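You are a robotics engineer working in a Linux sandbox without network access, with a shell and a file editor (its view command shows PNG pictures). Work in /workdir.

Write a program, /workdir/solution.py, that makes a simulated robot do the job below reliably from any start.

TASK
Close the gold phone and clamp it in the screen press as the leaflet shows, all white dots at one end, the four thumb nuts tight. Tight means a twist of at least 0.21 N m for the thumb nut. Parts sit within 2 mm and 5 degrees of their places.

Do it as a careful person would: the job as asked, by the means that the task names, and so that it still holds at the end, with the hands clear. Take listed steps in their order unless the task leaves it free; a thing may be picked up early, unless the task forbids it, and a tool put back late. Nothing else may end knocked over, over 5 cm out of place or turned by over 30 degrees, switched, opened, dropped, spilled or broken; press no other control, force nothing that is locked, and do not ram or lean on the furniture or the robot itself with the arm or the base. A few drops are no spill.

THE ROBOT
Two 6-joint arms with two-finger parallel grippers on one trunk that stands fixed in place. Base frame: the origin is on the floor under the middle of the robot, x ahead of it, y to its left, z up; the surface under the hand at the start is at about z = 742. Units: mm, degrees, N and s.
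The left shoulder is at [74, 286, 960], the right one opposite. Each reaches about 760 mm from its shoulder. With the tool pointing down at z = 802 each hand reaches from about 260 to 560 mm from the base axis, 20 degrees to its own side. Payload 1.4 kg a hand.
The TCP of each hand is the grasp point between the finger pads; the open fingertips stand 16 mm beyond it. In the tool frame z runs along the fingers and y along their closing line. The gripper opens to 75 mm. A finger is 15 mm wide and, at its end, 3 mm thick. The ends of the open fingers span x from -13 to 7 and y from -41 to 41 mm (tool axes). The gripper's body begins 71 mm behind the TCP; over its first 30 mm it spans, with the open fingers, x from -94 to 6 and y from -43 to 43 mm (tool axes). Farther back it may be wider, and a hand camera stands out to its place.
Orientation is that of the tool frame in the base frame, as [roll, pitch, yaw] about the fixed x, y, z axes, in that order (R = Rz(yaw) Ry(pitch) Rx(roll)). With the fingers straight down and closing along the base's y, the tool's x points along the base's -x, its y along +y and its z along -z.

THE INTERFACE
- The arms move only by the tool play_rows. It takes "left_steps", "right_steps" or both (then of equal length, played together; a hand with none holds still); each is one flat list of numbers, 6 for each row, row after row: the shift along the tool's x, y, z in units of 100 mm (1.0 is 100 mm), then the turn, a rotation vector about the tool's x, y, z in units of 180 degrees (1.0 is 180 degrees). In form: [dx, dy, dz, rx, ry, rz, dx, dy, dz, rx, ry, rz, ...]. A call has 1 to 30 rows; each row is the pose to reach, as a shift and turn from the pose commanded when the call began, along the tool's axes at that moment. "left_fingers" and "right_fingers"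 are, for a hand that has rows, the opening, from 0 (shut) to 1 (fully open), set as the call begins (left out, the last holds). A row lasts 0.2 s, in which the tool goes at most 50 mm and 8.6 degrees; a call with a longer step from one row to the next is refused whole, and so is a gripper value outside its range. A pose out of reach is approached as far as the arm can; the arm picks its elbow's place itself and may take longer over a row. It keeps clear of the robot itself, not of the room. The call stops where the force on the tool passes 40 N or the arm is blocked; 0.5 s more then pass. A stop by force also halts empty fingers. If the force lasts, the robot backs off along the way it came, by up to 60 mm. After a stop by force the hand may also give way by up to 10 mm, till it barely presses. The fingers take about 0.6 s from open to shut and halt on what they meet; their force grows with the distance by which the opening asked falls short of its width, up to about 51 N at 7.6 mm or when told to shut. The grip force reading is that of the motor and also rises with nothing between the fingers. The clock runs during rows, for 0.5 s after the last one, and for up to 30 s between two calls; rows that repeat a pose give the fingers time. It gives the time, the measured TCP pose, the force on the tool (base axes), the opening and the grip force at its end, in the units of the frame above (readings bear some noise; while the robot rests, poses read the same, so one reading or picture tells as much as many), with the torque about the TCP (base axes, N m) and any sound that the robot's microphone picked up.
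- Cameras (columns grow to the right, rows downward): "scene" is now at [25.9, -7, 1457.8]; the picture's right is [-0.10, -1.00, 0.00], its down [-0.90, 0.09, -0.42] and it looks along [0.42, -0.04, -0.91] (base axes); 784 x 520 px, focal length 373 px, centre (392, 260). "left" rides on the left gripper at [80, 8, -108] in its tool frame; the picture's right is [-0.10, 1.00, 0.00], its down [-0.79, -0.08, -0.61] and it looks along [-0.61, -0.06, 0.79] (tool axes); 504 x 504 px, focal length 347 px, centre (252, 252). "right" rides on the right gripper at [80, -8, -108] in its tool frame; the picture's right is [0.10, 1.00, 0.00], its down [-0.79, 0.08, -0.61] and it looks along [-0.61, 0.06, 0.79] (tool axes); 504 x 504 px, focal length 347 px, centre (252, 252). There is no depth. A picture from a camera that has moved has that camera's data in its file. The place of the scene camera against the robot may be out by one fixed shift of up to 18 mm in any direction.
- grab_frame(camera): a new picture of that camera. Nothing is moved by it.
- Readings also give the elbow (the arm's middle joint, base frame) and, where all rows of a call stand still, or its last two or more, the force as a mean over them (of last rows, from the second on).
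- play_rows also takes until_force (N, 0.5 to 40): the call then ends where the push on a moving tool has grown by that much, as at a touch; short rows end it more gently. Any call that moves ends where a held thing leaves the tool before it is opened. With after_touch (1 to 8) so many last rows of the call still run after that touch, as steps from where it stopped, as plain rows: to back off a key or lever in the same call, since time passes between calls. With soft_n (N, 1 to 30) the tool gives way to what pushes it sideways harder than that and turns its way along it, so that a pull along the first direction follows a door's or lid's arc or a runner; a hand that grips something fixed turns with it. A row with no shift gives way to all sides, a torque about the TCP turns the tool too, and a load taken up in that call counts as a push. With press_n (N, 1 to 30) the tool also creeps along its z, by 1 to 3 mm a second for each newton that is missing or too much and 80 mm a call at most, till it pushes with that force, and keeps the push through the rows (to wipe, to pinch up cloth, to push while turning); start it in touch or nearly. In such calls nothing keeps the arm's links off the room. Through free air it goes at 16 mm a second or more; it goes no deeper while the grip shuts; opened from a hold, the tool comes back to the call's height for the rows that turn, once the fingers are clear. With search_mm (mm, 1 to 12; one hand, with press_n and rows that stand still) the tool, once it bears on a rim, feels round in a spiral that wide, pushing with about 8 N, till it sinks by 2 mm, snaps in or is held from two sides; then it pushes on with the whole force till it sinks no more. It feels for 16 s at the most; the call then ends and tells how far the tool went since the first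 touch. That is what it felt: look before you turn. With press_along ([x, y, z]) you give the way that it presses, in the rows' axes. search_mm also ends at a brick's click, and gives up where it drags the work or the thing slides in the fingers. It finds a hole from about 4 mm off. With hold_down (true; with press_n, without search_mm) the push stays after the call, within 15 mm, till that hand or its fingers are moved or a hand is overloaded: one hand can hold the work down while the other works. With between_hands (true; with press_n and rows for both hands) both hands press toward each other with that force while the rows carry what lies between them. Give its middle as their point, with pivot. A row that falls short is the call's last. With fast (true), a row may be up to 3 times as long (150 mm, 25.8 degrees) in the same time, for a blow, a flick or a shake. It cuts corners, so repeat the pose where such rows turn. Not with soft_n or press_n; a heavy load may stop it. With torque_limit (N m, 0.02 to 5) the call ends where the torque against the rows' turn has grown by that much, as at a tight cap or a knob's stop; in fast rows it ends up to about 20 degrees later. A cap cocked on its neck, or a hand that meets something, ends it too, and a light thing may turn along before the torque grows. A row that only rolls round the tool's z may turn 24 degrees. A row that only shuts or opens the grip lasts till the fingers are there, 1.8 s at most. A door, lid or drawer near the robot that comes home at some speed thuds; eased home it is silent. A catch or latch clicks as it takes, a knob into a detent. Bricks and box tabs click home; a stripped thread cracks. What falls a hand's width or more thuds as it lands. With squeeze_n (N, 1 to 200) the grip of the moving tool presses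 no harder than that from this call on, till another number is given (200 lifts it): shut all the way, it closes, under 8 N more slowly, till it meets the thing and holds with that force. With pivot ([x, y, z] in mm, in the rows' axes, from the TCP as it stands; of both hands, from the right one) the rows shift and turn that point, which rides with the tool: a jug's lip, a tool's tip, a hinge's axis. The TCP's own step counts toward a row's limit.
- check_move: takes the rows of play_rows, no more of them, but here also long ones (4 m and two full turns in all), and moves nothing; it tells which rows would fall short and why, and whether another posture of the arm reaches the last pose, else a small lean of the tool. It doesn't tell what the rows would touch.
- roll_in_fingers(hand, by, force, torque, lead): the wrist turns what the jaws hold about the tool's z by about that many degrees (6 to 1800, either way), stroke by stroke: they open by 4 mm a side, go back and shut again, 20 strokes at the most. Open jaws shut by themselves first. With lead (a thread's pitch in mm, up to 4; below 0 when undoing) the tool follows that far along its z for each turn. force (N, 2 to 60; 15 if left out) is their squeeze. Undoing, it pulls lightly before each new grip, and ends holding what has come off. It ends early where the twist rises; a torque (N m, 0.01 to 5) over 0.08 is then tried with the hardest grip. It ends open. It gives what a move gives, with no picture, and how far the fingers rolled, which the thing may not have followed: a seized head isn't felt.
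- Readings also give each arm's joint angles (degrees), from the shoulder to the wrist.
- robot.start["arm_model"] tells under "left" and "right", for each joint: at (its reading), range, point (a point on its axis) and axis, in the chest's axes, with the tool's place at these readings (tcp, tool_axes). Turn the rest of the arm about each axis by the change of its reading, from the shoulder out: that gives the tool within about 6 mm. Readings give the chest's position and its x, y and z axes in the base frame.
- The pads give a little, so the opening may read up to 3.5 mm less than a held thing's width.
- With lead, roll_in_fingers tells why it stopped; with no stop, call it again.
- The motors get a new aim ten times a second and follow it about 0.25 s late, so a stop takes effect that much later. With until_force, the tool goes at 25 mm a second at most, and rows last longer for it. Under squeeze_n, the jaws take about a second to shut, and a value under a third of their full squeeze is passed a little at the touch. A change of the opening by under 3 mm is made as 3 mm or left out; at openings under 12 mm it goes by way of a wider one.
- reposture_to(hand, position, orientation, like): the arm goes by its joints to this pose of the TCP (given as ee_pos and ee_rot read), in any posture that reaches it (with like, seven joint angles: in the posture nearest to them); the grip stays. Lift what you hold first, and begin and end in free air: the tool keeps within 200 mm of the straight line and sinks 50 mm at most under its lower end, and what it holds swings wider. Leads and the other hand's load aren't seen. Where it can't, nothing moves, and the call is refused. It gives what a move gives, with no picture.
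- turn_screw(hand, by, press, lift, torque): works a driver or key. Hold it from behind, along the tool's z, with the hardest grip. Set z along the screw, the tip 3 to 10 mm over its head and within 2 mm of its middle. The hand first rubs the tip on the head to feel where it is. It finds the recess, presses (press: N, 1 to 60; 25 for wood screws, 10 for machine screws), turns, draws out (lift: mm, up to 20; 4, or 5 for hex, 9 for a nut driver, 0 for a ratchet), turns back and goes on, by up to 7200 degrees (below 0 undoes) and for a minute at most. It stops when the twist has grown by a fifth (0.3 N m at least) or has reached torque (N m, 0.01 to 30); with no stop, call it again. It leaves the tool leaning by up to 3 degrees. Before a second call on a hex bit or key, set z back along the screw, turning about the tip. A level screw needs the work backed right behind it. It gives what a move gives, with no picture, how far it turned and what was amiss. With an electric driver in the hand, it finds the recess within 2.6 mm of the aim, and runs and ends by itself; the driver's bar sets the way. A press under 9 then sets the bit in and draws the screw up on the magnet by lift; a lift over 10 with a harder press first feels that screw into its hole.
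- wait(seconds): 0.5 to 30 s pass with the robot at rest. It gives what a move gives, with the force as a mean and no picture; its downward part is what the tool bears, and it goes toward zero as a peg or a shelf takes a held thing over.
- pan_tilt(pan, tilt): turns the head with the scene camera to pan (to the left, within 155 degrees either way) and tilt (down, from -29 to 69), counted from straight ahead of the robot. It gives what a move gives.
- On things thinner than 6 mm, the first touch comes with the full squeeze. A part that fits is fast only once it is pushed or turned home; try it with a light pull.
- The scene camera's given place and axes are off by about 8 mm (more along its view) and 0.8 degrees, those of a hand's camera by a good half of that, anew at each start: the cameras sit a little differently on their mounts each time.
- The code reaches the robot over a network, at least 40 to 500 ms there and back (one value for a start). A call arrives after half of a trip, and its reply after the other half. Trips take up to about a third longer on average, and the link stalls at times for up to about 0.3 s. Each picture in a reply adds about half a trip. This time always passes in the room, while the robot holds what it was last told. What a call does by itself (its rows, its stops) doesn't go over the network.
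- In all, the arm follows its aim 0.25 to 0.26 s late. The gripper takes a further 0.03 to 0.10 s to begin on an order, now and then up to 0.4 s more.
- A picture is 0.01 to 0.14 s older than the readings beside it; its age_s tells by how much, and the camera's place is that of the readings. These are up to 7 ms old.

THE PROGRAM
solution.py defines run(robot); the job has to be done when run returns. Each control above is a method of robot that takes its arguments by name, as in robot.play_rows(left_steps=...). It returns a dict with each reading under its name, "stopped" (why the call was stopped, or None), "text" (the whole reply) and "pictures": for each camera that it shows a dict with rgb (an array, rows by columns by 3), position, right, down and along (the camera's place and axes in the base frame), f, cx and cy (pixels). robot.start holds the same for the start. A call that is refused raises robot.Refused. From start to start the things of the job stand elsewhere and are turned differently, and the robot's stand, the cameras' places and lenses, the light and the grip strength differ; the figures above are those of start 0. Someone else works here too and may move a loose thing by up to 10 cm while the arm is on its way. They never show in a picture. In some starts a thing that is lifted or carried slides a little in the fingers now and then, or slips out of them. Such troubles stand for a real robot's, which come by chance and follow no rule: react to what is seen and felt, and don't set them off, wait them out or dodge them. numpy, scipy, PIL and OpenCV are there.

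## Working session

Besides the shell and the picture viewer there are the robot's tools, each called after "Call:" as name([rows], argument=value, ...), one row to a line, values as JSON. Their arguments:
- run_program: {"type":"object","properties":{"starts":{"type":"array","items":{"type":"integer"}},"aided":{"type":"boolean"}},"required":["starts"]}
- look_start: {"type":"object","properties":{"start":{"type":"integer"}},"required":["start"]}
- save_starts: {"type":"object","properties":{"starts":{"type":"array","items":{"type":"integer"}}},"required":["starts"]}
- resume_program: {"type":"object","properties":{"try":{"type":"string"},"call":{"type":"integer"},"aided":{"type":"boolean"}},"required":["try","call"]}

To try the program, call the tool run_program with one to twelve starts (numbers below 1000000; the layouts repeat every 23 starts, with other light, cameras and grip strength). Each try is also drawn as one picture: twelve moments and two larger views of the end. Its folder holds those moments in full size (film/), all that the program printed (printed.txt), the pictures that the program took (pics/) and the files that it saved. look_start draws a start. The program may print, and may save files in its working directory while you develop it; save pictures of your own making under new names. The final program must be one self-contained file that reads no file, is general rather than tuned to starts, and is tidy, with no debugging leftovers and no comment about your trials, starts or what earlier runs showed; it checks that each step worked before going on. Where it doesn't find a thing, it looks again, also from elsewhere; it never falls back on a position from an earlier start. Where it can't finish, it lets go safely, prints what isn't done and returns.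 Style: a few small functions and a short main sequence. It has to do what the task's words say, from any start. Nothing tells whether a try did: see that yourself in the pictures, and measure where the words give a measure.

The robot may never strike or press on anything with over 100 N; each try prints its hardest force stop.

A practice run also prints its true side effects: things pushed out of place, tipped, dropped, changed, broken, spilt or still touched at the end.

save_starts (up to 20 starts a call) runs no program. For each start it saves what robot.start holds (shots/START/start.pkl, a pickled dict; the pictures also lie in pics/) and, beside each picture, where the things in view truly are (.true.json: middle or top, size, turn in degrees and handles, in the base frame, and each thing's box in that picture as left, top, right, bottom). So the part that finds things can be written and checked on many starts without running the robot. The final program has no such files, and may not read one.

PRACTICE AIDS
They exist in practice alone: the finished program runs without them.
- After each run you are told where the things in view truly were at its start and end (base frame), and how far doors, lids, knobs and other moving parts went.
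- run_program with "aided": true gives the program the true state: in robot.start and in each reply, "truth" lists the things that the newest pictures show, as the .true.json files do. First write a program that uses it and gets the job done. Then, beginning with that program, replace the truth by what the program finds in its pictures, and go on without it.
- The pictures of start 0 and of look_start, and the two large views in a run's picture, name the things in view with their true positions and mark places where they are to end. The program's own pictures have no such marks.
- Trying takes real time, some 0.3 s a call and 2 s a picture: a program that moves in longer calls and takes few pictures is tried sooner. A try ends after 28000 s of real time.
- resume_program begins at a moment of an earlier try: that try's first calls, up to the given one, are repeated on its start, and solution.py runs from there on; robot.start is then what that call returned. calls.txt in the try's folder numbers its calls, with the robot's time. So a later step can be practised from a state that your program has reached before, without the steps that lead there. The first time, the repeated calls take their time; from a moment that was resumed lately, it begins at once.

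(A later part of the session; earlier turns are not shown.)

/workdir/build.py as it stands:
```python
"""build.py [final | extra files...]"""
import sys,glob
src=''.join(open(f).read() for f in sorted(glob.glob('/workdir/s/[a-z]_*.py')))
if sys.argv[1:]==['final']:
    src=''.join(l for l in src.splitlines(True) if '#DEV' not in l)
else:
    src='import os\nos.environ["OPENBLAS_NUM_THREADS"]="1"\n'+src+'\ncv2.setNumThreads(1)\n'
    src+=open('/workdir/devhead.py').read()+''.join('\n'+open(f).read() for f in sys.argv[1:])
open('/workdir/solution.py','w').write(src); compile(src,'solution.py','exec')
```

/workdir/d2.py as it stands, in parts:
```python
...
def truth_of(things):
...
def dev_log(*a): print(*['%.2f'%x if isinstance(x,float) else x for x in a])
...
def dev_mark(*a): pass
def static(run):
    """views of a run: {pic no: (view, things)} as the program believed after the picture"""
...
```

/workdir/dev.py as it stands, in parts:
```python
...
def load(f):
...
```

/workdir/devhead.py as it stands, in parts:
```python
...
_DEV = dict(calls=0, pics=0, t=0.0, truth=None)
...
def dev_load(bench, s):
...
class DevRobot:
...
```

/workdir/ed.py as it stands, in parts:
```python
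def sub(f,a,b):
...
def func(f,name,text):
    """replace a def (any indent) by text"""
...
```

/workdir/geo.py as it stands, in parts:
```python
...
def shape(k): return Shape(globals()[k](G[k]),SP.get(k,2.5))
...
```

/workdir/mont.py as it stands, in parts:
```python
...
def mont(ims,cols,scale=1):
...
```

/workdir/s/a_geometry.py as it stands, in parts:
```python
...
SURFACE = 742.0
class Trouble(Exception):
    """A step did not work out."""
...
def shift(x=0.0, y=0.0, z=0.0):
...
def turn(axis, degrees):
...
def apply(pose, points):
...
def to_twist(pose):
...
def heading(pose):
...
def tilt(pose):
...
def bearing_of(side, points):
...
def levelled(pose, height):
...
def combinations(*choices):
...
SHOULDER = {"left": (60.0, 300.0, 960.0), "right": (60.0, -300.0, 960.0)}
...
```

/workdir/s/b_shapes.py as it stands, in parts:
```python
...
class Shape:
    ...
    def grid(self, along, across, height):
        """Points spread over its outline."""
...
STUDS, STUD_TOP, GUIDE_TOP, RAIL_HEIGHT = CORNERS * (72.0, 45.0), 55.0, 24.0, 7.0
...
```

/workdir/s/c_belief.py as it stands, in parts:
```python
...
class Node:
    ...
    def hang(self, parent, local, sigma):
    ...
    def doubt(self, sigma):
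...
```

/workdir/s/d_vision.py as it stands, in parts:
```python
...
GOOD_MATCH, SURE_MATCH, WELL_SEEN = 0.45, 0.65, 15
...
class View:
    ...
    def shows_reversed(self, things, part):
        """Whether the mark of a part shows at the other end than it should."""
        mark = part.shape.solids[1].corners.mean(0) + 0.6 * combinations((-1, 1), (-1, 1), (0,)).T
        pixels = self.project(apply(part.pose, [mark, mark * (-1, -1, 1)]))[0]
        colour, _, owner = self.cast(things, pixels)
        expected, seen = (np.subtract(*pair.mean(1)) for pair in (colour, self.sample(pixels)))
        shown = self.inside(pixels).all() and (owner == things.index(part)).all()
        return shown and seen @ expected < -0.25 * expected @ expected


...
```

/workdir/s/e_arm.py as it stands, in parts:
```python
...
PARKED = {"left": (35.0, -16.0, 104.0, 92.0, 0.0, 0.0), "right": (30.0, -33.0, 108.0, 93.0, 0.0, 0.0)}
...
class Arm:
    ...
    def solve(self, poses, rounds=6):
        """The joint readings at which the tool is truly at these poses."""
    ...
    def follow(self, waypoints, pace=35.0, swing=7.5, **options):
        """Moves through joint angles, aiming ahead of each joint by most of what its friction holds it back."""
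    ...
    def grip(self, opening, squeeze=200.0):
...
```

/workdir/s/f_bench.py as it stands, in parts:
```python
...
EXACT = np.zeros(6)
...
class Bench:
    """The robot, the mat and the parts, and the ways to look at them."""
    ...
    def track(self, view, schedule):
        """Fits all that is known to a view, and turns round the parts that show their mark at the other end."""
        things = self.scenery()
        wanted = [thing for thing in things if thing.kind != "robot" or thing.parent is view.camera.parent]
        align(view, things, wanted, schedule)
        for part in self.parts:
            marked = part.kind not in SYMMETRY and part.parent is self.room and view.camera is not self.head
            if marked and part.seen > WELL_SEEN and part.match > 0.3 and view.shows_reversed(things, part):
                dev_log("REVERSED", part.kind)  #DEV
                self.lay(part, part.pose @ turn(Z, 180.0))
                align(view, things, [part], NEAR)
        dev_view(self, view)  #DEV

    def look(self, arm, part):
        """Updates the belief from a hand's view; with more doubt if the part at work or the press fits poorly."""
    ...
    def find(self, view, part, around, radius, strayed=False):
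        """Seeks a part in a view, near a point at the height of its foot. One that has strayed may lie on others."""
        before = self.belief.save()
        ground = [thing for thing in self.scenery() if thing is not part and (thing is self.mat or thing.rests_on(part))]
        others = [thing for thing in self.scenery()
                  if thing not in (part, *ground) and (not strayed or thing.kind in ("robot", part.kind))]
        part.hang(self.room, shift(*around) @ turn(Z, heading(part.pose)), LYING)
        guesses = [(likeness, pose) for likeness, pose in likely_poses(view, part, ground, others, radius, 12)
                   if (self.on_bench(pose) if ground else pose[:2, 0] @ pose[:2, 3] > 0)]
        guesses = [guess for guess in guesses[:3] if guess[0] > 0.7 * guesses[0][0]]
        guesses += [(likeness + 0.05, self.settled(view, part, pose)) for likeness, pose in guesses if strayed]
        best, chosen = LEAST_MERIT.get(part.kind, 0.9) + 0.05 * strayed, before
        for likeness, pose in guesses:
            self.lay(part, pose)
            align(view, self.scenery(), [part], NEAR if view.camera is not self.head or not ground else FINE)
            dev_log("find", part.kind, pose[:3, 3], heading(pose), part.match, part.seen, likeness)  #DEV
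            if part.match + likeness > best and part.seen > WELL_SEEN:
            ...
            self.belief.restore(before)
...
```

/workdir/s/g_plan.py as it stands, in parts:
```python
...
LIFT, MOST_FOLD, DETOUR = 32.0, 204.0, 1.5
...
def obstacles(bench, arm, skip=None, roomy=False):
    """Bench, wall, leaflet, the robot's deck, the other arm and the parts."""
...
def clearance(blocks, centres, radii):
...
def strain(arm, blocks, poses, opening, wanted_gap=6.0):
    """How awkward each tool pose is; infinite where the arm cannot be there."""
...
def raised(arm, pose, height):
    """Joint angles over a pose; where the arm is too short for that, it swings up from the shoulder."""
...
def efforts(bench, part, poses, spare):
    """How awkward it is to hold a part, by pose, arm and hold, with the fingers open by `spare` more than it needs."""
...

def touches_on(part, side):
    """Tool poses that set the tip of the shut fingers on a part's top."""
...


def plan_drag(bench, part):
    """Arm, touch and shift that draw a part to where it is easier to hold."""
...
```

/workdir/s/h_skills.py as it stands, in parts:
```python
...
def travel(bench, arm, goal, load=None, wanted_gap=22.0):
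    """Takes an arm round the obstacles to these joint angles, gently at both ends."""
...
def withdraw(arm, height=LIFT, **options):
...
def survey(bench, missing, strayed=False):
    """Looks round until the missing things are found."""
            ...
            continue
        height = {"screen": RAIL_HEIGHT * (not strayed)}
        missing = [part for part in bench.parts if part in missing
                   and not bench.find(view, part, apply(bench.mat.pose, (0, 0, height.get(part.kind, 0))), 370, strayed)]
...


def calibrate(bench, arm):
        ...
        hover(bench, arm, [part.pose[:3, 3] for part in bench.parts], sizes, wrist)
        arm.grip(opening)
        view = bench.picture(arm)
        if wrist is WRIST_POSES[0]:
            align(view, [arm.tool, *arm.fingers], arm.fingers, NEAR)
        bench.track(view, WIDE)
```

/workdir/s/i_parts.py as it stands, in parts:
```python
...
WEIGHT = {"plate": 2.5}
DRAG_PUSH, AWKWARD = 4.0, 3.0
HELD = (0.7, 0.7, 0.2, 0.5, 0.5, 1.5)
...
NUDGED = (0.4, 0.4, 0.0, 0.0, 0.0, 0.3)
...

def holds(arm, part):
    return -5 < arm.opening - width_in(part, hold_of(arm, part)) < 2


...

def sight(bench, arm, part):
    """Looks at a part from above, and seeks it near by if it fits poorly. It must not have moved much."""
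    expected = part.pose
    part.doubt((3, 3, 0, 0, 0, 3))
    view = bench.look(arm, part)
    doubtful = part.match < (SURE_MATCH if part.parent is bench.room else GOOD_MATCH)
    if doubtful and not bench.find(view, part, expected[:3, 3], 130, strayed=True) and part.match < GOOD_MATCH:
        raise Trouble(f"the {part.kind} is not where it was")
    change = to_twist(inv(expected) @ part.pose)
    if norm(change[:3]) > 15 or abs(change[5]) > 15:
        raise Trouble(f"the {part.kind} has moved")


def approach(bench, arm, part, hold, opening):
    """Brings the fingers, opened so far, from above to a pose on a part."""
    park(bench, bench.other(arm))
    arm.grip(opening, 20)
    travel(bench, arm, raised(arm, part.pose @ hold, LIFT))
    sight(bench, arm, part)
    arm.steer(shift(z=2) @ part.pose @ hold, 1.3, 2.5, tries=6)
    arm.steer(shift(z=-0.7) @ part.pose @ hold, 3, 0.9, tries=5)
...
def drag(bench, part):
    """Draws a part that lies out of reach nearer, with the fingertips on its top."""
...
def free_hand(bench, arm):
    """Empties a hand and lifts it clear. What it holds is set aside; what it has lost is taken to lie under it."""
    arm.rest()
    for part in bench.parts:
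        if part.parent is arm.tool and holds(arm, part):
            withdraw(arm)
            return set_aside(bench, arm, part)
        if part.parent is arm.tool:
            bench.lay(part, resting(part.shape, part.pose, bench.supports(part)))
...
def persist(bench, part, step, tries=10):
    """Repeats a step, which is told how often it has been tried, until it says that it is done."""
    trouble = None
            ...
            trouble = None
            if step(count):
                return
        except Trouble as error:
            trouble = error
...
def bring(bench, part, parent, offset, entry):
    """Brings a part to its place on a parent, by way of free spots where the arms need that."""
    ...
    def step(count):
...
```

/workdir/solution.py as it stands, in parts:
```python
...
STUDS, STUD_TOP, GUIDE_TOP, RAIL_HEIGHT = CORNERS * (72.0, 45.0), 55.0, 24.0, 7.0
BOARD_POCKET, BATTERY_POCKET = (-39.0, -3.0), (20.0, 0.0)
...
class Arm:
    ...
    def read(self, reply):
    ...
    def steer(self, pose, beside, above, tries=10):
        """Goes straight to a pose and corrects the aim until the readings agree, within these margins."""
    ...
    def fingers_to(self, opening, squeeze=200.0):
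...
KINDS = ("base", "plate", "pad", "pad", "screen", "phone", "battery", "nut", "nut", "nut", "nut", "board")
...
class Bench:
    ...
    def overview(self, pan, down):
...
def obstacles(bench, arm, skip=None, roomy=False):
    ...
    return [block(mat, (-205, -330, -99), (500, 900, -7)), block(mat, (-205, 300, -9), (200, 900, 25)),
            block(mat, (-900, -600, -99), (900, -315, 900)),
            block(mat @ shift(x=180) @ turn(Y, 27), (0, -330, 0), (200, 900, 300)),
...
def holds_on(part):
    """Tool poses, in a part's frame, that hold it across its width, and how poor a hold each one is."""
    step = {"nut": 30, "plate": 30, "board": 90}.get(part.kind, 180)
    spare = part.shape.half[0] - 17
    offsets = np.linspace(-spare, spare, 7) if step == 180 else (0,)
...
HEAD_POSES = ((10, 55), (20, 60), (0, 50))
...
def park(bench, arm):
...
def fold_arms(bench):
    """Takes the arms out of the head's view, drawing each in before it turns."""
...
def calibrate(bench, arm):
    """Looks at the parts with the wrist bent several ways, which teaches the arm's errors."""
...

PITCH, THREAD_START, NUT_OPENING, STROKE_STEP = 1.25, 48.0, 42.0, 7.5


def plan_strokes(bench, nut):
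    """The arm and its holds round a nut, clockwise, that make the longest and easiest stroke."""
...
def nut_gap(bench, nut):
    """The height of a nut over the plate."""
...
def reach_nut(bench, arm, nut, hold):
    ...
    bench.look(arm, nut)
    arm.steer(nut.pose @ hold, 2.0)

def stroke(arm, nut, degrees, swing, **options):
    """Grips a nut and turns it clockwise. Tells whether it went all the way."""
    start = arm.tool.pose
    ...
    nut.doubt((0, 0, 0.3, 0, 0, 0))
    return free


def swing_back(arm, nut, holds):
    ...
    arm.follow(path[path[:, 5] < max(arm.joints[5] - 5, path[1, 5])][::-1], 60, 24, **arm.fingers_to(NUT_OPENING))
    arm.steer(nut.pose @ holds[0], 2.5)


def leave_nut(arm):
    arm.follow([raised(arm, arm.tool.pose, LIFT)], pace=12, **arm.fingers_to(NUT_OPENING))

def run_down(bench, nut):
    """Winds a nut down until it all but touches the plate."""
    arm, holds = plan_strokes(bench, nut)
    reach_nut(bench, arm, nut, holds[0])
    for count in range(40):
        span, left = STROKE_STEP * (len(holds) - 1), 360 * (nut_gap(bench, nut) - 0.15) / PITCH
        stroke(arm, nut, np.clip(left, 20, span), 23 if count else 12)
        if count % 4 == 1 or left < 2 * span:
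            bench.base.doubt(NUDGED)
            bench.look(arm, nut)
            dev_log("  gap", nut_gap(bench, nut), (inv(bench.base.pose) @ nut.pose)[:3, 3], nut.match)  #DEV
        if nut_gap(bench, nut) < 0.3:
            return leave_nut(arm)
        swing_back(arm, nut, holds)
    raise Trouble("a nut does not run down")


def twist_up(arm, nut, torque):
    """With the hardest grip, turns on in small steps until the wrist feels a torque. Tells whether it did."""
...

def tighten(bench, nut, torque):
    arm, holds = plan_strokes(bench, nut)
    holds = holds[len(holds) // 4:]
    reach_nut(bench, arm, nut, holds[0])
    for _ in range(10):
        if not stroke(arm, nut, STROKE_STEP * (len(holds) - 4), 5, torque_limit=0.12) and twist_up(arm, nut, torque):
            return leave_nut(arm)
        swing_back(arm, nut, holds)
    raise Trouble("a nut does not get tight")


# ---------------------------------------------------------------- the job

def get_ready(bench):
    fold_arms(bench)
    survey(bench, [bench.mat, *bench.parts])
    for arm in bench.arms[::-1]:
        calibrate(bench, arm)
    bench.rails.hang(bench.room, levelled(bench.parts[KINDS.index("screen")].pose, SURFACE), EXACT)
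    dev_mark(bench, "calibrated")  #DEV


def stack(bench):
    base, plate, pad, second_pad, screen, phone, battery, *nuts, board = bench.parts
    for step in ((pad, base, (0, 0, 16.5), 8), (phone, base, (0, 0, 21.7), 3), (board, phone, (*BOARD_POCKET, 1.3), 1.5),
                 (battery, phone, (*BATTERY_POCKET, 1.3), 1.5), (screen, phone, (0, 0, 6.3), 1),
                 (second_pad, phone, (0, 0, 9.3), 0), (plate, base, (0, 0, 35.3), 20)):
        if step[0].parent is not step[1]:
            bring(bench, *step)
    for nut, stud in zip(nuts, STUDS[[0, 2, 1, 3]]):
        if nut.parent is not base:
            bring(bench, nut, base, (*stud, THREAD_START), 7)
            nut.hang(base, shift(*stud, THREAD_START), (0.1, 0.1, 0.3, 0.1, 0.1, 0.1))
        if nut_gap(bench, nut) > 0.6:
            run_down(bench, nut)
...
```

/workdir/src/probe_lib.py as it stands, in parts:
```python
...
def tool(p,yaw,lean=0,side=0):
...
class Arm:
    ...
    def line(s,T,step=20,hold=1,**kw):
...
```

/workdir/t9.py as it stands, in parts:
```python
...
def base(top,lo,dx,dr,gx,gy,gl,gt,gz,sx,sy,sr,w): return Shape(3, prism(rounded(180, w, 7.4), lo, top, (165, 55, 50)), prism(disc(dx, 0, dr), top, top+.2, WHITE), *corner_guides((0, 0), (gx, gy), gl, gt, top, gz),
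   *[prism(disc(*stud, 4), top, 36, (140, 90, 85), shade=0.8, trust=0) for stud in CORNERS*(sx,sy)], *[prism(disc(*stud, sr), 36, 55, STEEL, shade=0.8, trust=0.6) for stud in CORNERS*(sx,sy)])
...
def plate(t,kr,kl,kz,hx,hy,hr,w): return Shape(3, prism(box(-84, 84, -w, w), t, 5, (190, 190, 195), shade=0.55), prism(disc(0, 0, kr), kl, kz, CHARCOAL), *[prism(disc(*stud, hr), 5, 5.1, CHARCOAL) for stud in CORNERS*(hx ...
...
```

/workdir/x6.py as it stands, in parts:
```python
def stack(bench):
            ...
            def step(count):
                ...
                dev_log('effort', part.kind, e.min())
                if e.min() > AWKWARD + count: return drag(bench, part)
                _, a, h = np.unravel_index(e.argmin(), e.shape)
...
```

View /workdir/pics/m.png

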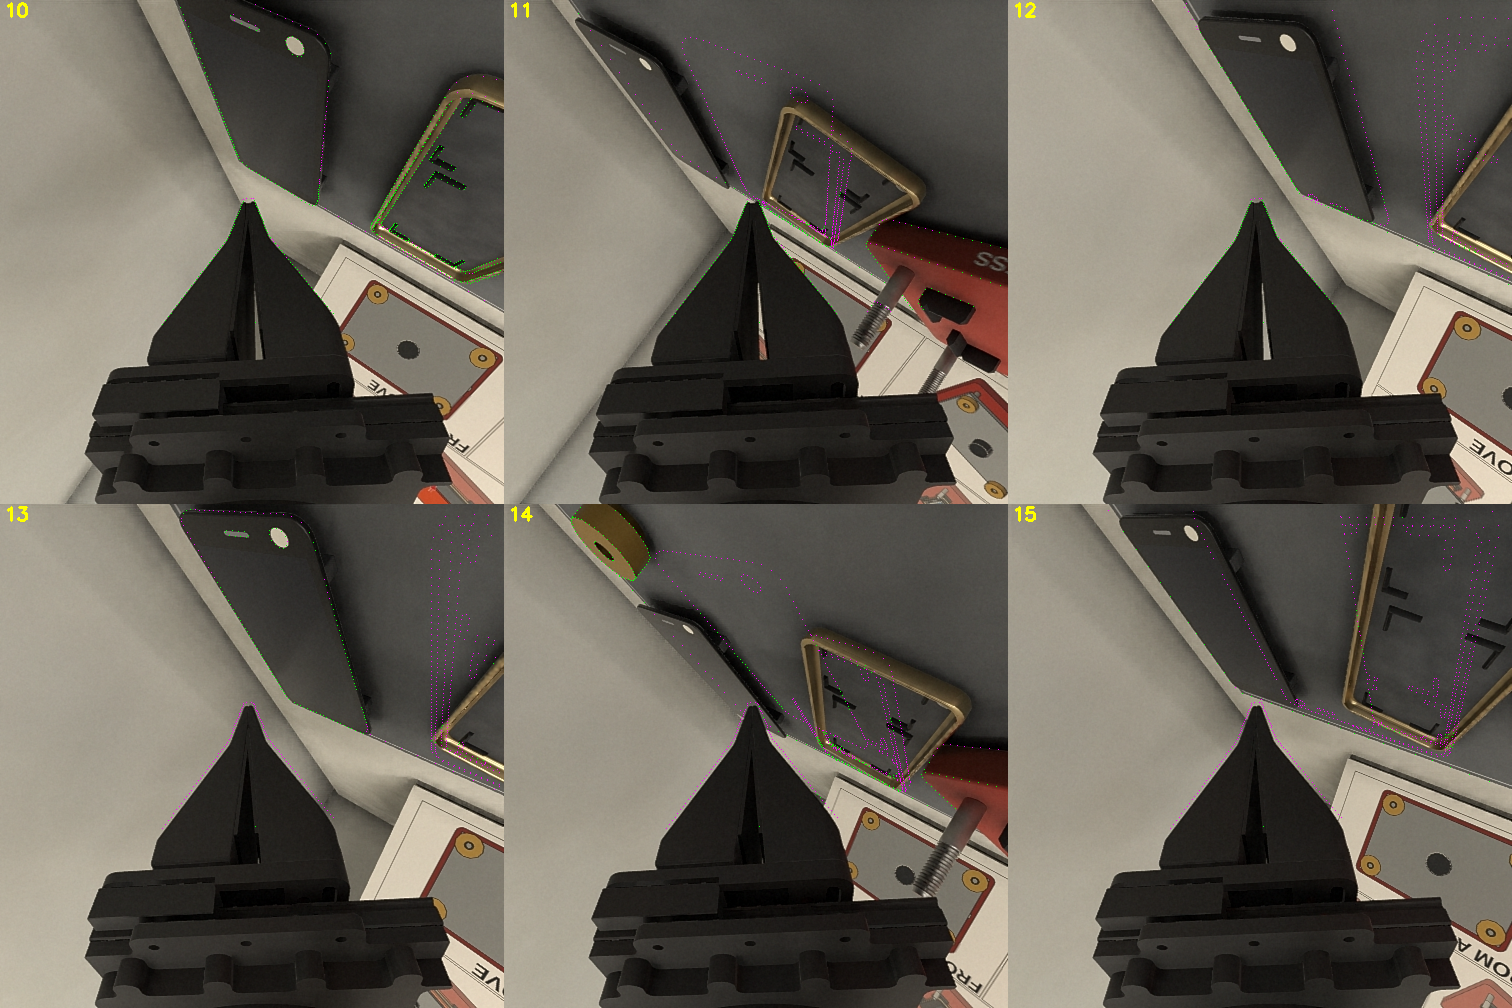

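```bash
cd /workdir
cat > /tmp/e4.py <<'E'
import sys; sys.path.insert(0,'/workdir')
from ed import *
func('g','touches_on','''
def pushes_on(part):
    """Points just outside a part's outline, the shifts of a fingertip from there, and where each leaves the part."""
    side, along, slant, length = combinations((0, 90, 180, 270), (-0.7, 0, 0.7), (-30, 0, 30), (25, 45))
    outward, sideways = np.moveaxis(turn(Z, side)[:, :3, :2], -1, 0)
    level = levelled(part.pose, part.pose[2, 3] - 2)
    points = apply(level, (outward + along[:, None] * sideways) * (*part.shape.half, 0))
    ways = -(level @ turn(Z, side + slant))[:, :3, 0]
    levers, moves = points - level[:3, 3], ways * length[:, None]
    spin = np.cross(levers, moves)[:, 2] / ((levers ** 2).sum(1) + 0.35 * (part.shape.half ** 2).sum())
    ends = shift(*(points + moves).T) @ turn(Z, np.degrees(spin)) @ shift(*-points.T) @ part.pose
    return points - 12 * ways, moves + 10 * ways, ends


def pointing(bearing):
    """Poses of the shut hand, leaning out along about this bearing, with its lowest corner at the origin."""
    azimuth, lean, roll = combinations((-15, 0, 15), (15, 35, 48, 55, 62), (-90, -50, 0, 50, 90))
    hands = turn(Z, bearing + azimuth) @ turn(Y, 180 - lean) @ turn(Z, roll)
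    tips = apply(hands, combinations((7, -5), (2, -2), (16,)).T)
    return shift(*-tips[np.arange(len(tips)), tips[..., 2].argmin(1)].T) @ hands
''')
func('g','plan_drag','''
def plan_push(bench, part):
    """Arm, starting pose in the part's frame and shift of a push that makes a part easier to hold."""
    starts, moves, ends = pushes_on(part)
    reach = np.min([norm(ends[:, :3, 3] - shoulder, axis=1) for shoulder in SHOULDER.values()], 0)
    later = np.minimum(efforts(bench, part, ends, 10).min((1, 2)), 6) + reach / 25
    later += np.maximum(0, 4 - clearance(obstacles(bench, bench.arms[0], part), apply(ends, part.shape.grid(9, 5, 1)), 0)) / 3
    options = []
    for arm in bench.arms:
        hands = shift(*starts.T)[:, None] @ pointing(bearing_of(arm.side, part.pose[:3, 3]))
        riding_up = np.minimum(0, (hands[..., :3, 2] * moves[:, None]).sum(-1)) / norm(moves, axis=1)[:, None]
        cost = (strain(arm, obstacles(bench, arm), hands, 0) + later[:, None] + 4 * riding_up ** 2
                + strain(arm, obstacles(bench, arm, part), shift(*moves.T)[:, None] @ hands, 0))
        push, hand = np.unravel_index(cost.argmin(), cost.shape)
        options.append((cost.min(), arm, inv(part.pose) @ hands[push, hand], moves[push]))
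        dev_log("push", part.kind, arm.side, cost.min(), later[push], apply(inv(part.pose), starts[push]), moves[push], heading(ends[push]), 180 - tilt(hands[push, hand]), arm.solve(hands[push, hand]).round(), riding_up[push, hand])  #DEV
    cost, *plan = min(options, key=lambda option: option[0])
    if not np.isfinite(cost):
        raise Trouble(f"the {part.kind} cannot be reached")
    return plan
''')
func('i','drag','''
def push(bench, part):
    """Pushes a part that is hard to hold with the shut fingertips, and finds it again."""
    arm, start, move = plan_push(bench, part)
    approach(bench, arm, part, start, 0)
    arm.follow(arm.solve(shift(*np.outer(move, (0.25, 0.5, 0.75, 1, 0.9))) @ part.pose @ start), pace=5)
    withdraw(arm)
    survey(bench, [part], strayed=True)
    dev_mark(bench, "pushed")  #DEV
''')
sub('i','return drag(bench, part)','return push(bench, part)')
sub('i','DRAG_PUSH, AWKWARD = 4.0, 3.0','AWKWARD, VANTAGE = 3.0, 100.0')
func('i','sight','''
def sight(bench, arm, part):
    """Looks at a part from above, and seeks it near by if it fits poorly. It must not have moved much."""
    expected = part.pose
    part.doubt((3, 3, 0, 0, 0, 3))
    view = bench.look(arm, part)
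    if part.match < SURE_MATCH and part.parent is bench.room and view.camera.pose[2, 3] > SURFACE + VANTAGE:
        bench.find(view, part, expected[:3, 3], 130, strayed=True)
    change = to_twist(inv(expected) @ part.pose)
    if part.match < GOOD_MATCH - 0.1 or norm(change[:3]) > 15 or abs(change[5]) > 15:
        raise Trouble(f"the {part.kind} is not where it was")
''')
sub('i','''    arm.grip(opening, 20)
    travel(bench, arm, raised(arm, part.pose @ hold, LIFT))
    sight(bench, arm, part)
''','''    arm.grip(opening)
    for height in (VANTAGE, LIFT):
        travel(bench, arm, raised(arm, part.pose @ hold, height))
        sight(bench, arm, part)
''')
sub('f','part.match > 0.3 and view.shows_reversed','part.match > GOOD_MATCH and view.shows_reversed')
sub('d','seen @ expected < -0.25 *','seen @ expected < -0.35 *')
sub('f','(likeness + 0.05, self.settled','(likeness + 0.1, self.settled')
sub('f','+ 0.05 * strayed','+ 0.1 * strayed')
sub('h','''        height = {"screen": RAIL_HEIGHT * (not strayed)}
''','''        for part in bench.parts:
            if part not in missing and part.parent is bench.room and part.seen > WELL_SEEN and part.match < GOOD_MATCH:
                bench.find(view, part, part.pose[:3, 3], 130)
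        height = {"screen": RAIL_HEIGHT * (not strayed)}
''')
E
python3 /tmp/e4.py; sed -i 's/drag(/push(/' x6.py
cat > t11.py <<'E'
"""planning on true layouts"""
from d2 import *
class R:
    def __init__(s,k): s.start=pickle.load(open(f'/workdir/shots/{k}/start.pkl','rb'))
def true_bench(k):
    b=Bench(R(k)); seen={}
    for c in ('scene','left','right'):
        J=json.load(open(f'/workdir/shots/{k}/pics/000_{c}.true.json')); J=J['things'] if isinstance(J,dict) else J
        for kind,pose in truth_of(J): seen[(kind,round(pose[0,3]),round(pose[1,3]))]=pose
    for (kind,_,_),pose in seen.items():
        P=[p for p in b.parts if p.kind==kind and p.pose[2,3]<0]
        if P: P[0].hang(b.room,pose,EXACT)
    for a in b.arms:
        a.joints=np.array(PARKED[a.side])
    return b
if __name__=='__main__':
    g=static('022_start1'); v,T=g(9); M=[t for t in T if t.name=='mat'][0].pose; S=[t for t in T if t.name=='screen'][0].pose
    print(to_twist(inv(M)@S),heading(M))
    for k in map(int,sys.argv[1:]) if sys.argv[1:] else range(23):
        b=true_bench(k); s=b.parts[4]
        if s.pose[2,3]<0: print(k,'no screen'); continue
        sp=shift(*s.pose[:2,3],SURFACE)@turn(Z,45.)
        b.mat.hang(b.room,sp@turn(Z,-90.)@shift(*-(inv(M)@S)[:2,3]),EXACT); b.rails.hang(b.room,sp,EXACT)
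        E={p:efforts(b,p,p.pose[None],10).min() for p in b.parts[1:] if p.pose[2,3]>0}
        print(k,len(E),' '.join('%s %.1f'%(p.kind,e) for p,e in E.items() if e>1))
        for p,e in E.items():
            if e>2.2:
                t=time.time(); plan_push(b,p)
E
python3 t11.py
```

```text
[  89.53 -233.98    7.27    1.82   -0.23   -0.25] 44.61473965030733
0 11 pad inf pad inf screen inf phone inf battery inf nut inf nut inf nut inf nut inf board inf
push pad left inf 54.06 [ 72.29 -26.19  -2.  ] [-9.06 33.81 -0.  ] -41.72 15.00 [-50.  31. 111.  24.   6. -66.] -0.26
push pad right inf 54.06 [ 72.29 -26.19  -2.  ] [-9.06 33.81 -0.  ] -41.72 15.00 [ 70.  27. 118.  21.   4. -75.] 0.00Traceback (most recent call last):
  File "/workdir/t11.py", line 28, in <module>
    t=time.time(); plan_push(b,p)
                   ~~~~~~~~~^^^^^
  File "/workdir/s/g_plan.py", line 210, in plan_push
    raise Trouble(f"the {part.kind} cannot be reached")
d2.Trouble: the pad cannot be reached
```

```bash
cd /workdir && sed -i 's/sp@turn(Z,-90.)@/sp@/' t11.py && time python3 t11.py
```

```text
[  89.53 -233.98    7.27    1.82   -0.23   -0.25] 44.61473965030733
0 11 nut 1.1 board 1.4
1 11 screen inf phone 1.8
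push screen left 33.66 31.90 [ 72.29 -14.19  -2.  ] [-14.24 -53.13  -0.  ] 23.73 55.00 [ -9.  84.  27.  14.  -7. -95.] -0.20
push screen right 38.51 35.76 [-37.33  39.24  -2.  ] [ 14.24 -53.13  -0.  ] 75.85 62.00 [35. 85. 25. 10. 16. 59.] -0.04
2 11 screen inf nut 1.6
push screen left 28.89 27.66 [  0.   -40.85  -2.  ] [-38.89  38.89  -0.  ] 45.00 48.00 [-15.  71.  42.  20. -12. -61.] -0.51
push screen right 31.23 30.15 [-72.29  14.19  -2.  ] [ 9.06 33.81 -0.  ] 33.18 62.00 [32. 74. 49. -4. -3. 48.] 0.00
3 11 screen inf phone 2.2
push screen left 32.48 31.70 [72.29 26.19 -2.  ] [-16.08 -52.6   -0.  ] 37.09 55.00 [-13.  80.  30.  16.  -6. -54.] -0.15
push screen right 36.29 32.86 [-37.33 -39.24  -2.  ] [-33.47  10.23  -0.  ] 25.86 62.00 [ 27.  78.  39.   1.  -1. -50.] -0.62
4 11 screen 1.4 nut 1.1
5 11 screen 1.6 phone 1.1 board inf
push board left inf 37.29 [ 24.99 -18.46  -2.  ] [20.08 28.67 -0.  ] -104.03 15.00 [-26.  79.  18.  69.   4. -73.] -0.04
push board right 40.29 37.29 [ 24.99 -18.46  -2.  ] [20.08 28.67 -0.  ] -104.03 48.00 [ 24.  70.  47.  15.   2. -48.] 0.00
6 11 screen 3.3 board inf
push screen left 29.38 28.64 [73.9 -0.  -2. ] [-40.22 -37.51  -0.  ] 43.00 55.00 [-16.  72.  45.   7.   2.  52.] -0.38
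push screen right 31.38 31.27 [-72.29  14.19  -2.  ] [16.08 52.6  -0.  ] 21.73 55.00 [28. 65. 61. -1. -3. 48.] 0.00
push board left 32.23 29.52 [-24.99  18.46  -2.  ] [-47.14 -28.33  -0.  ] -135.25 55.00 [-22.  82.  28.  17.  14.  60.] -0.27
push board right inf 40.63 [ 24.99 -18.46  -2.  ] [30.   18.03 -0.  ] -128.03 15.00 [ 32.  79.  18.  69.   5. -70.] 0.00
7 11 screen 1.3 nut inf
push nut left 30.11 26.21 [24.29  3.73 -2.  ] [-32.33 -44.5   -0.  ] 177.70 55.00 [-37.  86.  26.  14. -10. -97.] -0.16
push nut right 26.96 24.80 [ 15.73 -24.29  -2.  ] [-50.25 -22.37  -0.  ] 93.00 35.00 [ 18.  73.  33.  41.  12. -32.] -0.51
8 11 screen 1.2 board 1.2
9 11 screen 2.2 phone 1.4
push screen left 35.99 35.31 [-72.29  14.19  -2.  ] [ 9.06 33.81 -0.  ] 33.18 55.00 [-36.  79.  31.  15.  -8.  44.] -0.16
push screen right 32.26 31.01 [ -0.   -40.85  -2.  ] [-38.89  38.89  -0.  ] 45.00 62.00 [ 23.  84.  27.   7.  -0. -50.] -0.34
10 11 screen 1.6 phone 1.2
11 11 screen 1.4 phone 1.2
12 11 screen 1.4 nut inf
push nut left inf 25.67 [ 24.29 -15.73  -2.  ] [-30.31 -17.5   -0.  ] 55.00 15.00 [-34.  79.  18.  69.   6. -69.] -0.02
push nut right 25.92 24.39 [ 24.29 -15.73  -2.  ] [-47.63 -27.5   -0.  ] 51.00 35.00 [ 18.  70.  39.  38.  12. -32.] -0.48
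13 10 screen 1.3 phone 1.2
14 11 screen inf phone 1.8 board 1.6
push screen left 29.84 28.98 [73.9  0.  -2. ] [-38.21 -39.56  -0.  ] 46.00 48.00 [-16.  78.  27.  26.   2.  52.] -0.31
push screen right 32.21 32.06 [-72.29  14.2   -2.  ] [13.31 53.37 -0.  ] 24.73 55.00 [27. 66. 58.  0. -4. 47.] 0.00
15 11 screen 2.9
push screen left 30.48 29.95 [72.29  6.   -2.  ] [-10.49 -53.99  -0.  ] 34.40 55.00 [-17.  74.  42.   9.  -6. -54.] -0.02
push screen right 31.35 28.88 [  0.   -40.85  -2.  ] [-41.51  36.08  -0.  ] 49.00 62.00 [ 27.  76.  44.  -2.  -0. -50.] -0.33
16 11 screen 2.6 phone 1.2
push screen left 30.19 29.87 [72.29 26.2  -2.  ] [-14.24 -53.13  -0.  ] 39.09 55.00 [-17.  73.  44.   8.  -6. -54.] -0.07
push screen right 31.31 28.91 [ -0.   -40.85  -2.  ] [-38.89  38.89  -0.  ] 45.00 55.00 [ 26.  80.  29.  16.  -0. -50.] -0.26
17 11 screen inf
push screen left 29.97 29.72 [72.29  6.   -2.  ] [-14.24 -53.13  -0.  ] 30.40 55.00 [-12.  72.  46.   7.  -6. -54.] -0.15
push screen right 33.36 29.26 [-37.33 -39.24  -2.  ] [-53.13  14.24  -0.  ] 14.15 62.00 [ 34.  80.  35.   4.  16. -41.] -0.75
18 11 screen 1.9 phone 1.0 board 1.2
19 11 screen 1.3
20 11 screen 2.2 phone 1.3 battery inf
push screen left 35.12 32.09 [49.33 39.24 -2.  ] [  9.06 -33.81  -0.  ] 37.38 62.00 [-25.  79.  46.  -6.   1.  90.] 0.00
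push screen right 33.86 31.79 [-37.33 -39.24  -2.  ] [-53.13  14.24  -0.  ] 14.15 55.00 [ 21.  75.  40.  10.  -1. -51.] -0.65
push battery left 27.95 26.70 [-17.66 -27.29  -2.  ] [47.63 27.5  -0.  ] -145.47 55.00 [-37.  73.  46.   7. -12. -59.] 0.00
push battery right 26.62 25.09 [23.66 28.9  -2.  ] [-55.  -0.  -0.] -135.35 35.00 [ 17.  68.  43.  34.   0. -49.] -0.55
21 11 screen 1.1
22 11 screen 1.6 nut 1.2
real	0m19.507s
user	0m18.705s
sys	0m0.919s
```

```bash
cd /workdir && cat > /tmp/q.py <<'E'
import sys; sys.path.insert(0,'/workdir')
from t11 import *
def setup(k):
    b=true_bench(k); s=b.parts[4]
    sp=shift(*s.pose[:2,3],SURFACE)@turn(Z,45.)
    b.mat.hang(b.room,sp@shift(-89.5,234),EXACT); b.rails.hang(b.room,sp,EXACT); return b
ims=[]
for k in (1,2,3,5,6,7,12,14,17,20):
    b=setup(k); im=np.full((400,380,3),255,np.uint8)
    f=lambda P:np.int32(np.c_[ (-(P[:,1])+30)*1.0, (200-P[:,0])*1.0])
    cv2.polylines(im,[f(b.mat.shape.grid(2,2,0)[[0,1,3,2]])],True,(150,150,150))
    cv2.line(im,(345,0),(345,400),(0,0,0))
    for p in b.parts:
        if p.pose[2,3]<0: continue
        e=efforts(b,p,p.pose[None],10).min() if p is not b.base else 0
        P=apply(inv(b.mat.pose)@p.pose,p.shape.solids[0].corners)
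        cv2.polylines(im,[cv2.convexHull(f(P))],True,(0,0,255) if e>3 else (0,120,0))
        if e>3:
            for s in SHOULDER.values(): cv2.polylines(im,[f(apply(inv(b.mat.pose),[p.pose[:3,3],s]))],False,(255,150,0))
    cv2.putText(im,str(k),(4,16),0,.6,(0,0,0),2); ims.append(im)
cv2.imwrite('/workdir/pics/m.png',mont(ims,5))
E
python3 /tmp/q.py
```

```text
(no output)
```

View /workdir/pics/m.png

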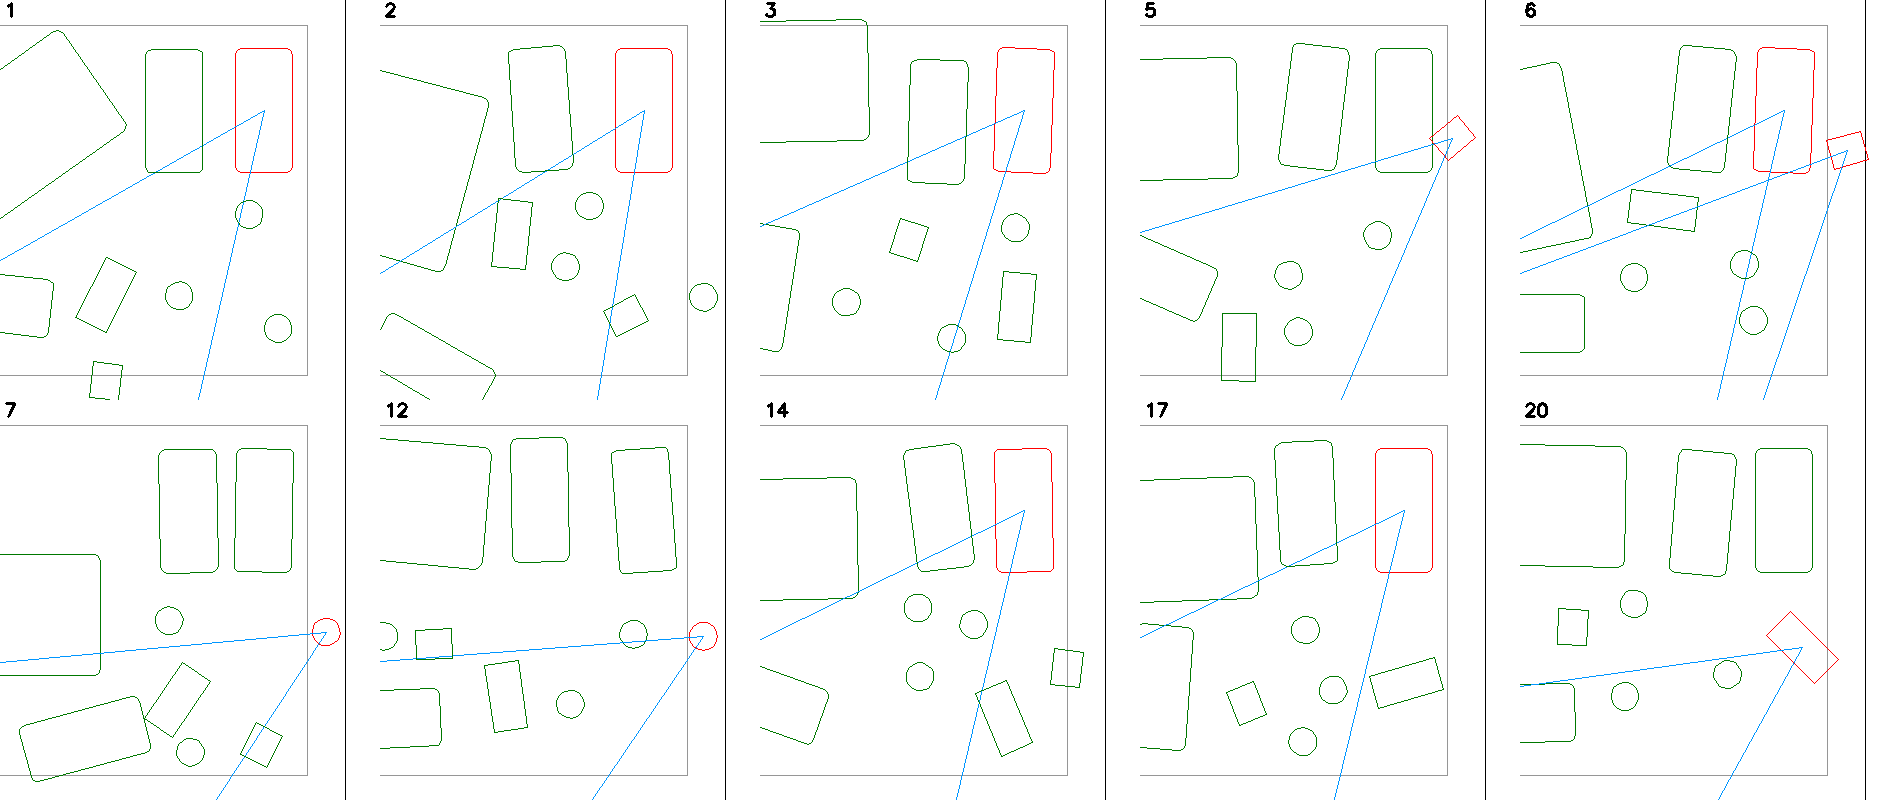

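```bash
cd /workdir && cat > /tmp/e5.py <<'E'
import sys; sys.path.insert(0,'/workdir')
from ed import *
sub('g','(900, -315, 900)','(900, -319, 900)')
sub('g','{"nut": 30, "plate": 30, "board": 90}','{"nut": 15, "plate": 30, "board": 90}')
sub('g','spare = part.shape.half[0] - 17','spare = part.shape.half[0] - 14')
sub('j','''    arm.steer(nut.pose @ hold, 2.0)''','''    if bench.base.seen > WELL_SEEN and bench.base.match < 0.3:
        raise Trouble("the press is not where it was")
    arm.steer(nut.pose @ hold, 2, 2)''')
sub('j','arm.steer(nut.pose @ holds[0], 2.5)','arm.steer(nut.pose @ holds[0], 2.5, 2.5)')
func('j','leave_nut','')
func('j','run_down','''
def run_down(bench, nut):
    """Winds a nut down until it all but touches the plate."""
    arm, holds = plan_strokes(bench, nut)
    reach_nut(bench, arm, nut, holds[0])
    for count in range(30):
        span, left = STROKE_STEP * (len(holds) - 1), 360 * (nut_gap(bench, nut) - 0.15) / PITCH
        free = stroke(arm, nut, np.clip(left, 20, span), 23 if count else 12)[0]
        if count % 4 == 1 or left < 2 * span:
            bench.base.doubt(NUDGED)
            bench.look(arm, nut)
            dev_log("  gap", nut_gap(bench, nut), (inv(bench.base.pose) @ nut.pose)[:3, 3], nut.match)  #DEV
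        if nut_gap(bench, nut) < 0.3:
            withdraw(arm, **arm.fingers_to(NUT_OPENING))
            return True
        swing_back(arm, nut, holds)
    raise Trouble("a nut does not run down")
''')
sub('j','''Tells whether it went all the way."""''','''Tells whether it went all the way, and how far."""''')
sub('j','    return free\n','    return free, turned\n')
sub('j','''        free = stroke(arm, nut, np.clip(left, 20, span), 23 if count else 12)[0]''','''        stroke(arm, nut, np.clip(left, 20, span), 23 if count else 12)''')
func('j','tighten','''
def tighten(bench, nut, torque):
    """Turns a nut until the wrist feels a torque. Tells how far it turned freely before that."""
    arm, holds = plan_strokes(bench, nut)
    holds, total = holds[len(holds) // 4:], 0.0
    reach_nut(bench, arm, nut, holds[0])
    for _ in range(10):
        free, turned = stroke(arm, nut, STROKE_STEP * (len(holds) - 4), 5, torque_limit=0.12)
        total += turned
        if not free and twist_up(arm, nut, torque):
            withdraw(arm, **arm.fingers_to(NUT_OPENING))
            dev_log("tightened", total)  #DEV
            dev_mark(bench, "tight")  #DEV
            return max(total, 1.0)
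        swing_back(arm, nut, holds)
    raise Trouble("a nut does not get tight")


def fit_nut(bench, nut, stud):
    if nut.parent is not bench.base:  #DEV
      bring(bench, nut, bench.base, (*stud, THREAD_START), 7)
      nut.hang(bench.base, shift(*stud, THREAD_START), (0.1, 0.1, 0.3, 0.1, 0.1, 0.1))
    persist(bench, bench.base, lambda _: run_down(bench, nut), 3)
    dev_mark(bench, "run down")  #DEV


def tighten_all(bench, nuts):
    """Tightens the nuts in turn, first snug, then tight, until none has come loose again."""
    for torque in (SNUG, TIGHT, TIGHT, TIGHT, TIGHT):
        slack = [persist(bench, bench.base, lambda _: tighten(bench, nut, torque), 3) for nut in nuts]
        if torque == TIGHT and max(slack) < 40:
            return
    raise Trouble("the nuts keep coming loose")
''')
sub('j','42.0, 7.5\n','42.0, 7.5\nSNUG, TIGHT = 0.3, 0.5\n')
sub('i','''            if step(count):
                return
''','''            if result := step(count):
                return result
''')
sub('i','until it says that it is done."""','until it gives a result."""')
s=open('/workdir/s/i_parts.py').read().replace('def holds(arm','def is_holding(arm').replace(' holds(arm, part)',' is_holding(arm, part)'); open('/workdir/s/i_parts.py','w').write(s)
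E
python3 /tmp/e5.py
cat > s/z_main.py <<'E'


# ---------------------------------------------------------------- the job

def get_ready(bench):
    fold_arms(bench)
    survey(bench, [bench.mat, *bench.parts])
    for arm in bench.arms[::-1]:
        calibrate(bench, arm)
    bench.rails.hang(bench.room, levelled(bench.parts[KINDS.index("screen")].pose, SURFACE), EXACT)
    dev_mark(bench, "calibrated")  #DEV


def leaflet(bench):
    """The steps in their order. Each part gets the heading of the base, which puts all white dots at one end."""
    base, plate, pad, second_pad, screen, phone, battery, *nuts, board = bench.parts
    return [("finding the parts", get_ready),
            ("first pad", bring, pad, base, (0, 0, 16.5), 8),
            ("phone", bring, phone, base, (0, 0, 21.7), 3),
            ("board", bring, board, phone, (*BOARD_POCKET, 1.3), 1.5),
            ("battery", bring, battery, phone, (*BATTERY_POCKET, 1.3), 1.5),
            ("screen", bring, screen, phone, (0, 0, 6.3), 1),
            ("second pad", bring, second_pad, phone, (0, 0, 9.3), 0),
            ("plate", bring, plate, base, (0, 0, 35.3), 20),
            *[("a nut", fit_nut, nut, stud) for nut, stud in zip(nuts, STUDS[[0, 2, 1, 3]])],
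            ("tightening the nuts", tighten_all, nuts)]


def stand_clear(bench):
    for arm in bench.arms:
        try:
            if any(part.parent is arm.tool for part in bench.parts) or arm.tool.pose[2, 3] < SURFACE + 80:
                free_hand(bench, arm)
            park(bench, arm)
        except (Trouble, bench.robot.Refused) as trouble:
            print(f"The {arm.side} hand is not clear: {trouble}.")


def run(robot):
    robot = DevRobot(robot)  #DEV
    bench = Bench(robot)
    steps = leaflet(bench)
    dev_resume(bench, steps)  #DEV
    for done, (_, action, *details) in enumerate(steps):
        _DEV["left"] = len(steps) - done  #DEV
        try:
            action(bench, *details)
        except (Trouble, robot.Refused) as trouble:
            print(f"Stopped: {trouble}. Not done:", ", ".join(step[0] for step in steps[done:]))
            break
    stand_clear(bench)
    bench.overview(*HEAD_POSES[0])  #DEV
    dev_mark(bench, "end")  #DEV
E
python3 - <<'E'
import sys; sys.path.insert(0,'/workdir')
from ed import *
func('/workdir/devhead.py','dev_resume','''
def dev_resume(bench, steps):
    if not bench.robot.start.get('time_s'): return False
    path, skip = open('/workdir/resume.txt').read().split()
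    dev_load(bench, _pk.load(open(path, 'rb')))
    del steps[:len(steps) - _DEV['left'] + int(skip)]
    return True
''')
E
python3 build.py; python3 -m pyflakes solution.py 2>/dev/null | head; free -m
```

```text
               total        used        free      shared  buff/cache   available
Mem:            3984         329        3533          13         343        3655
Swap:              0           0           0
```

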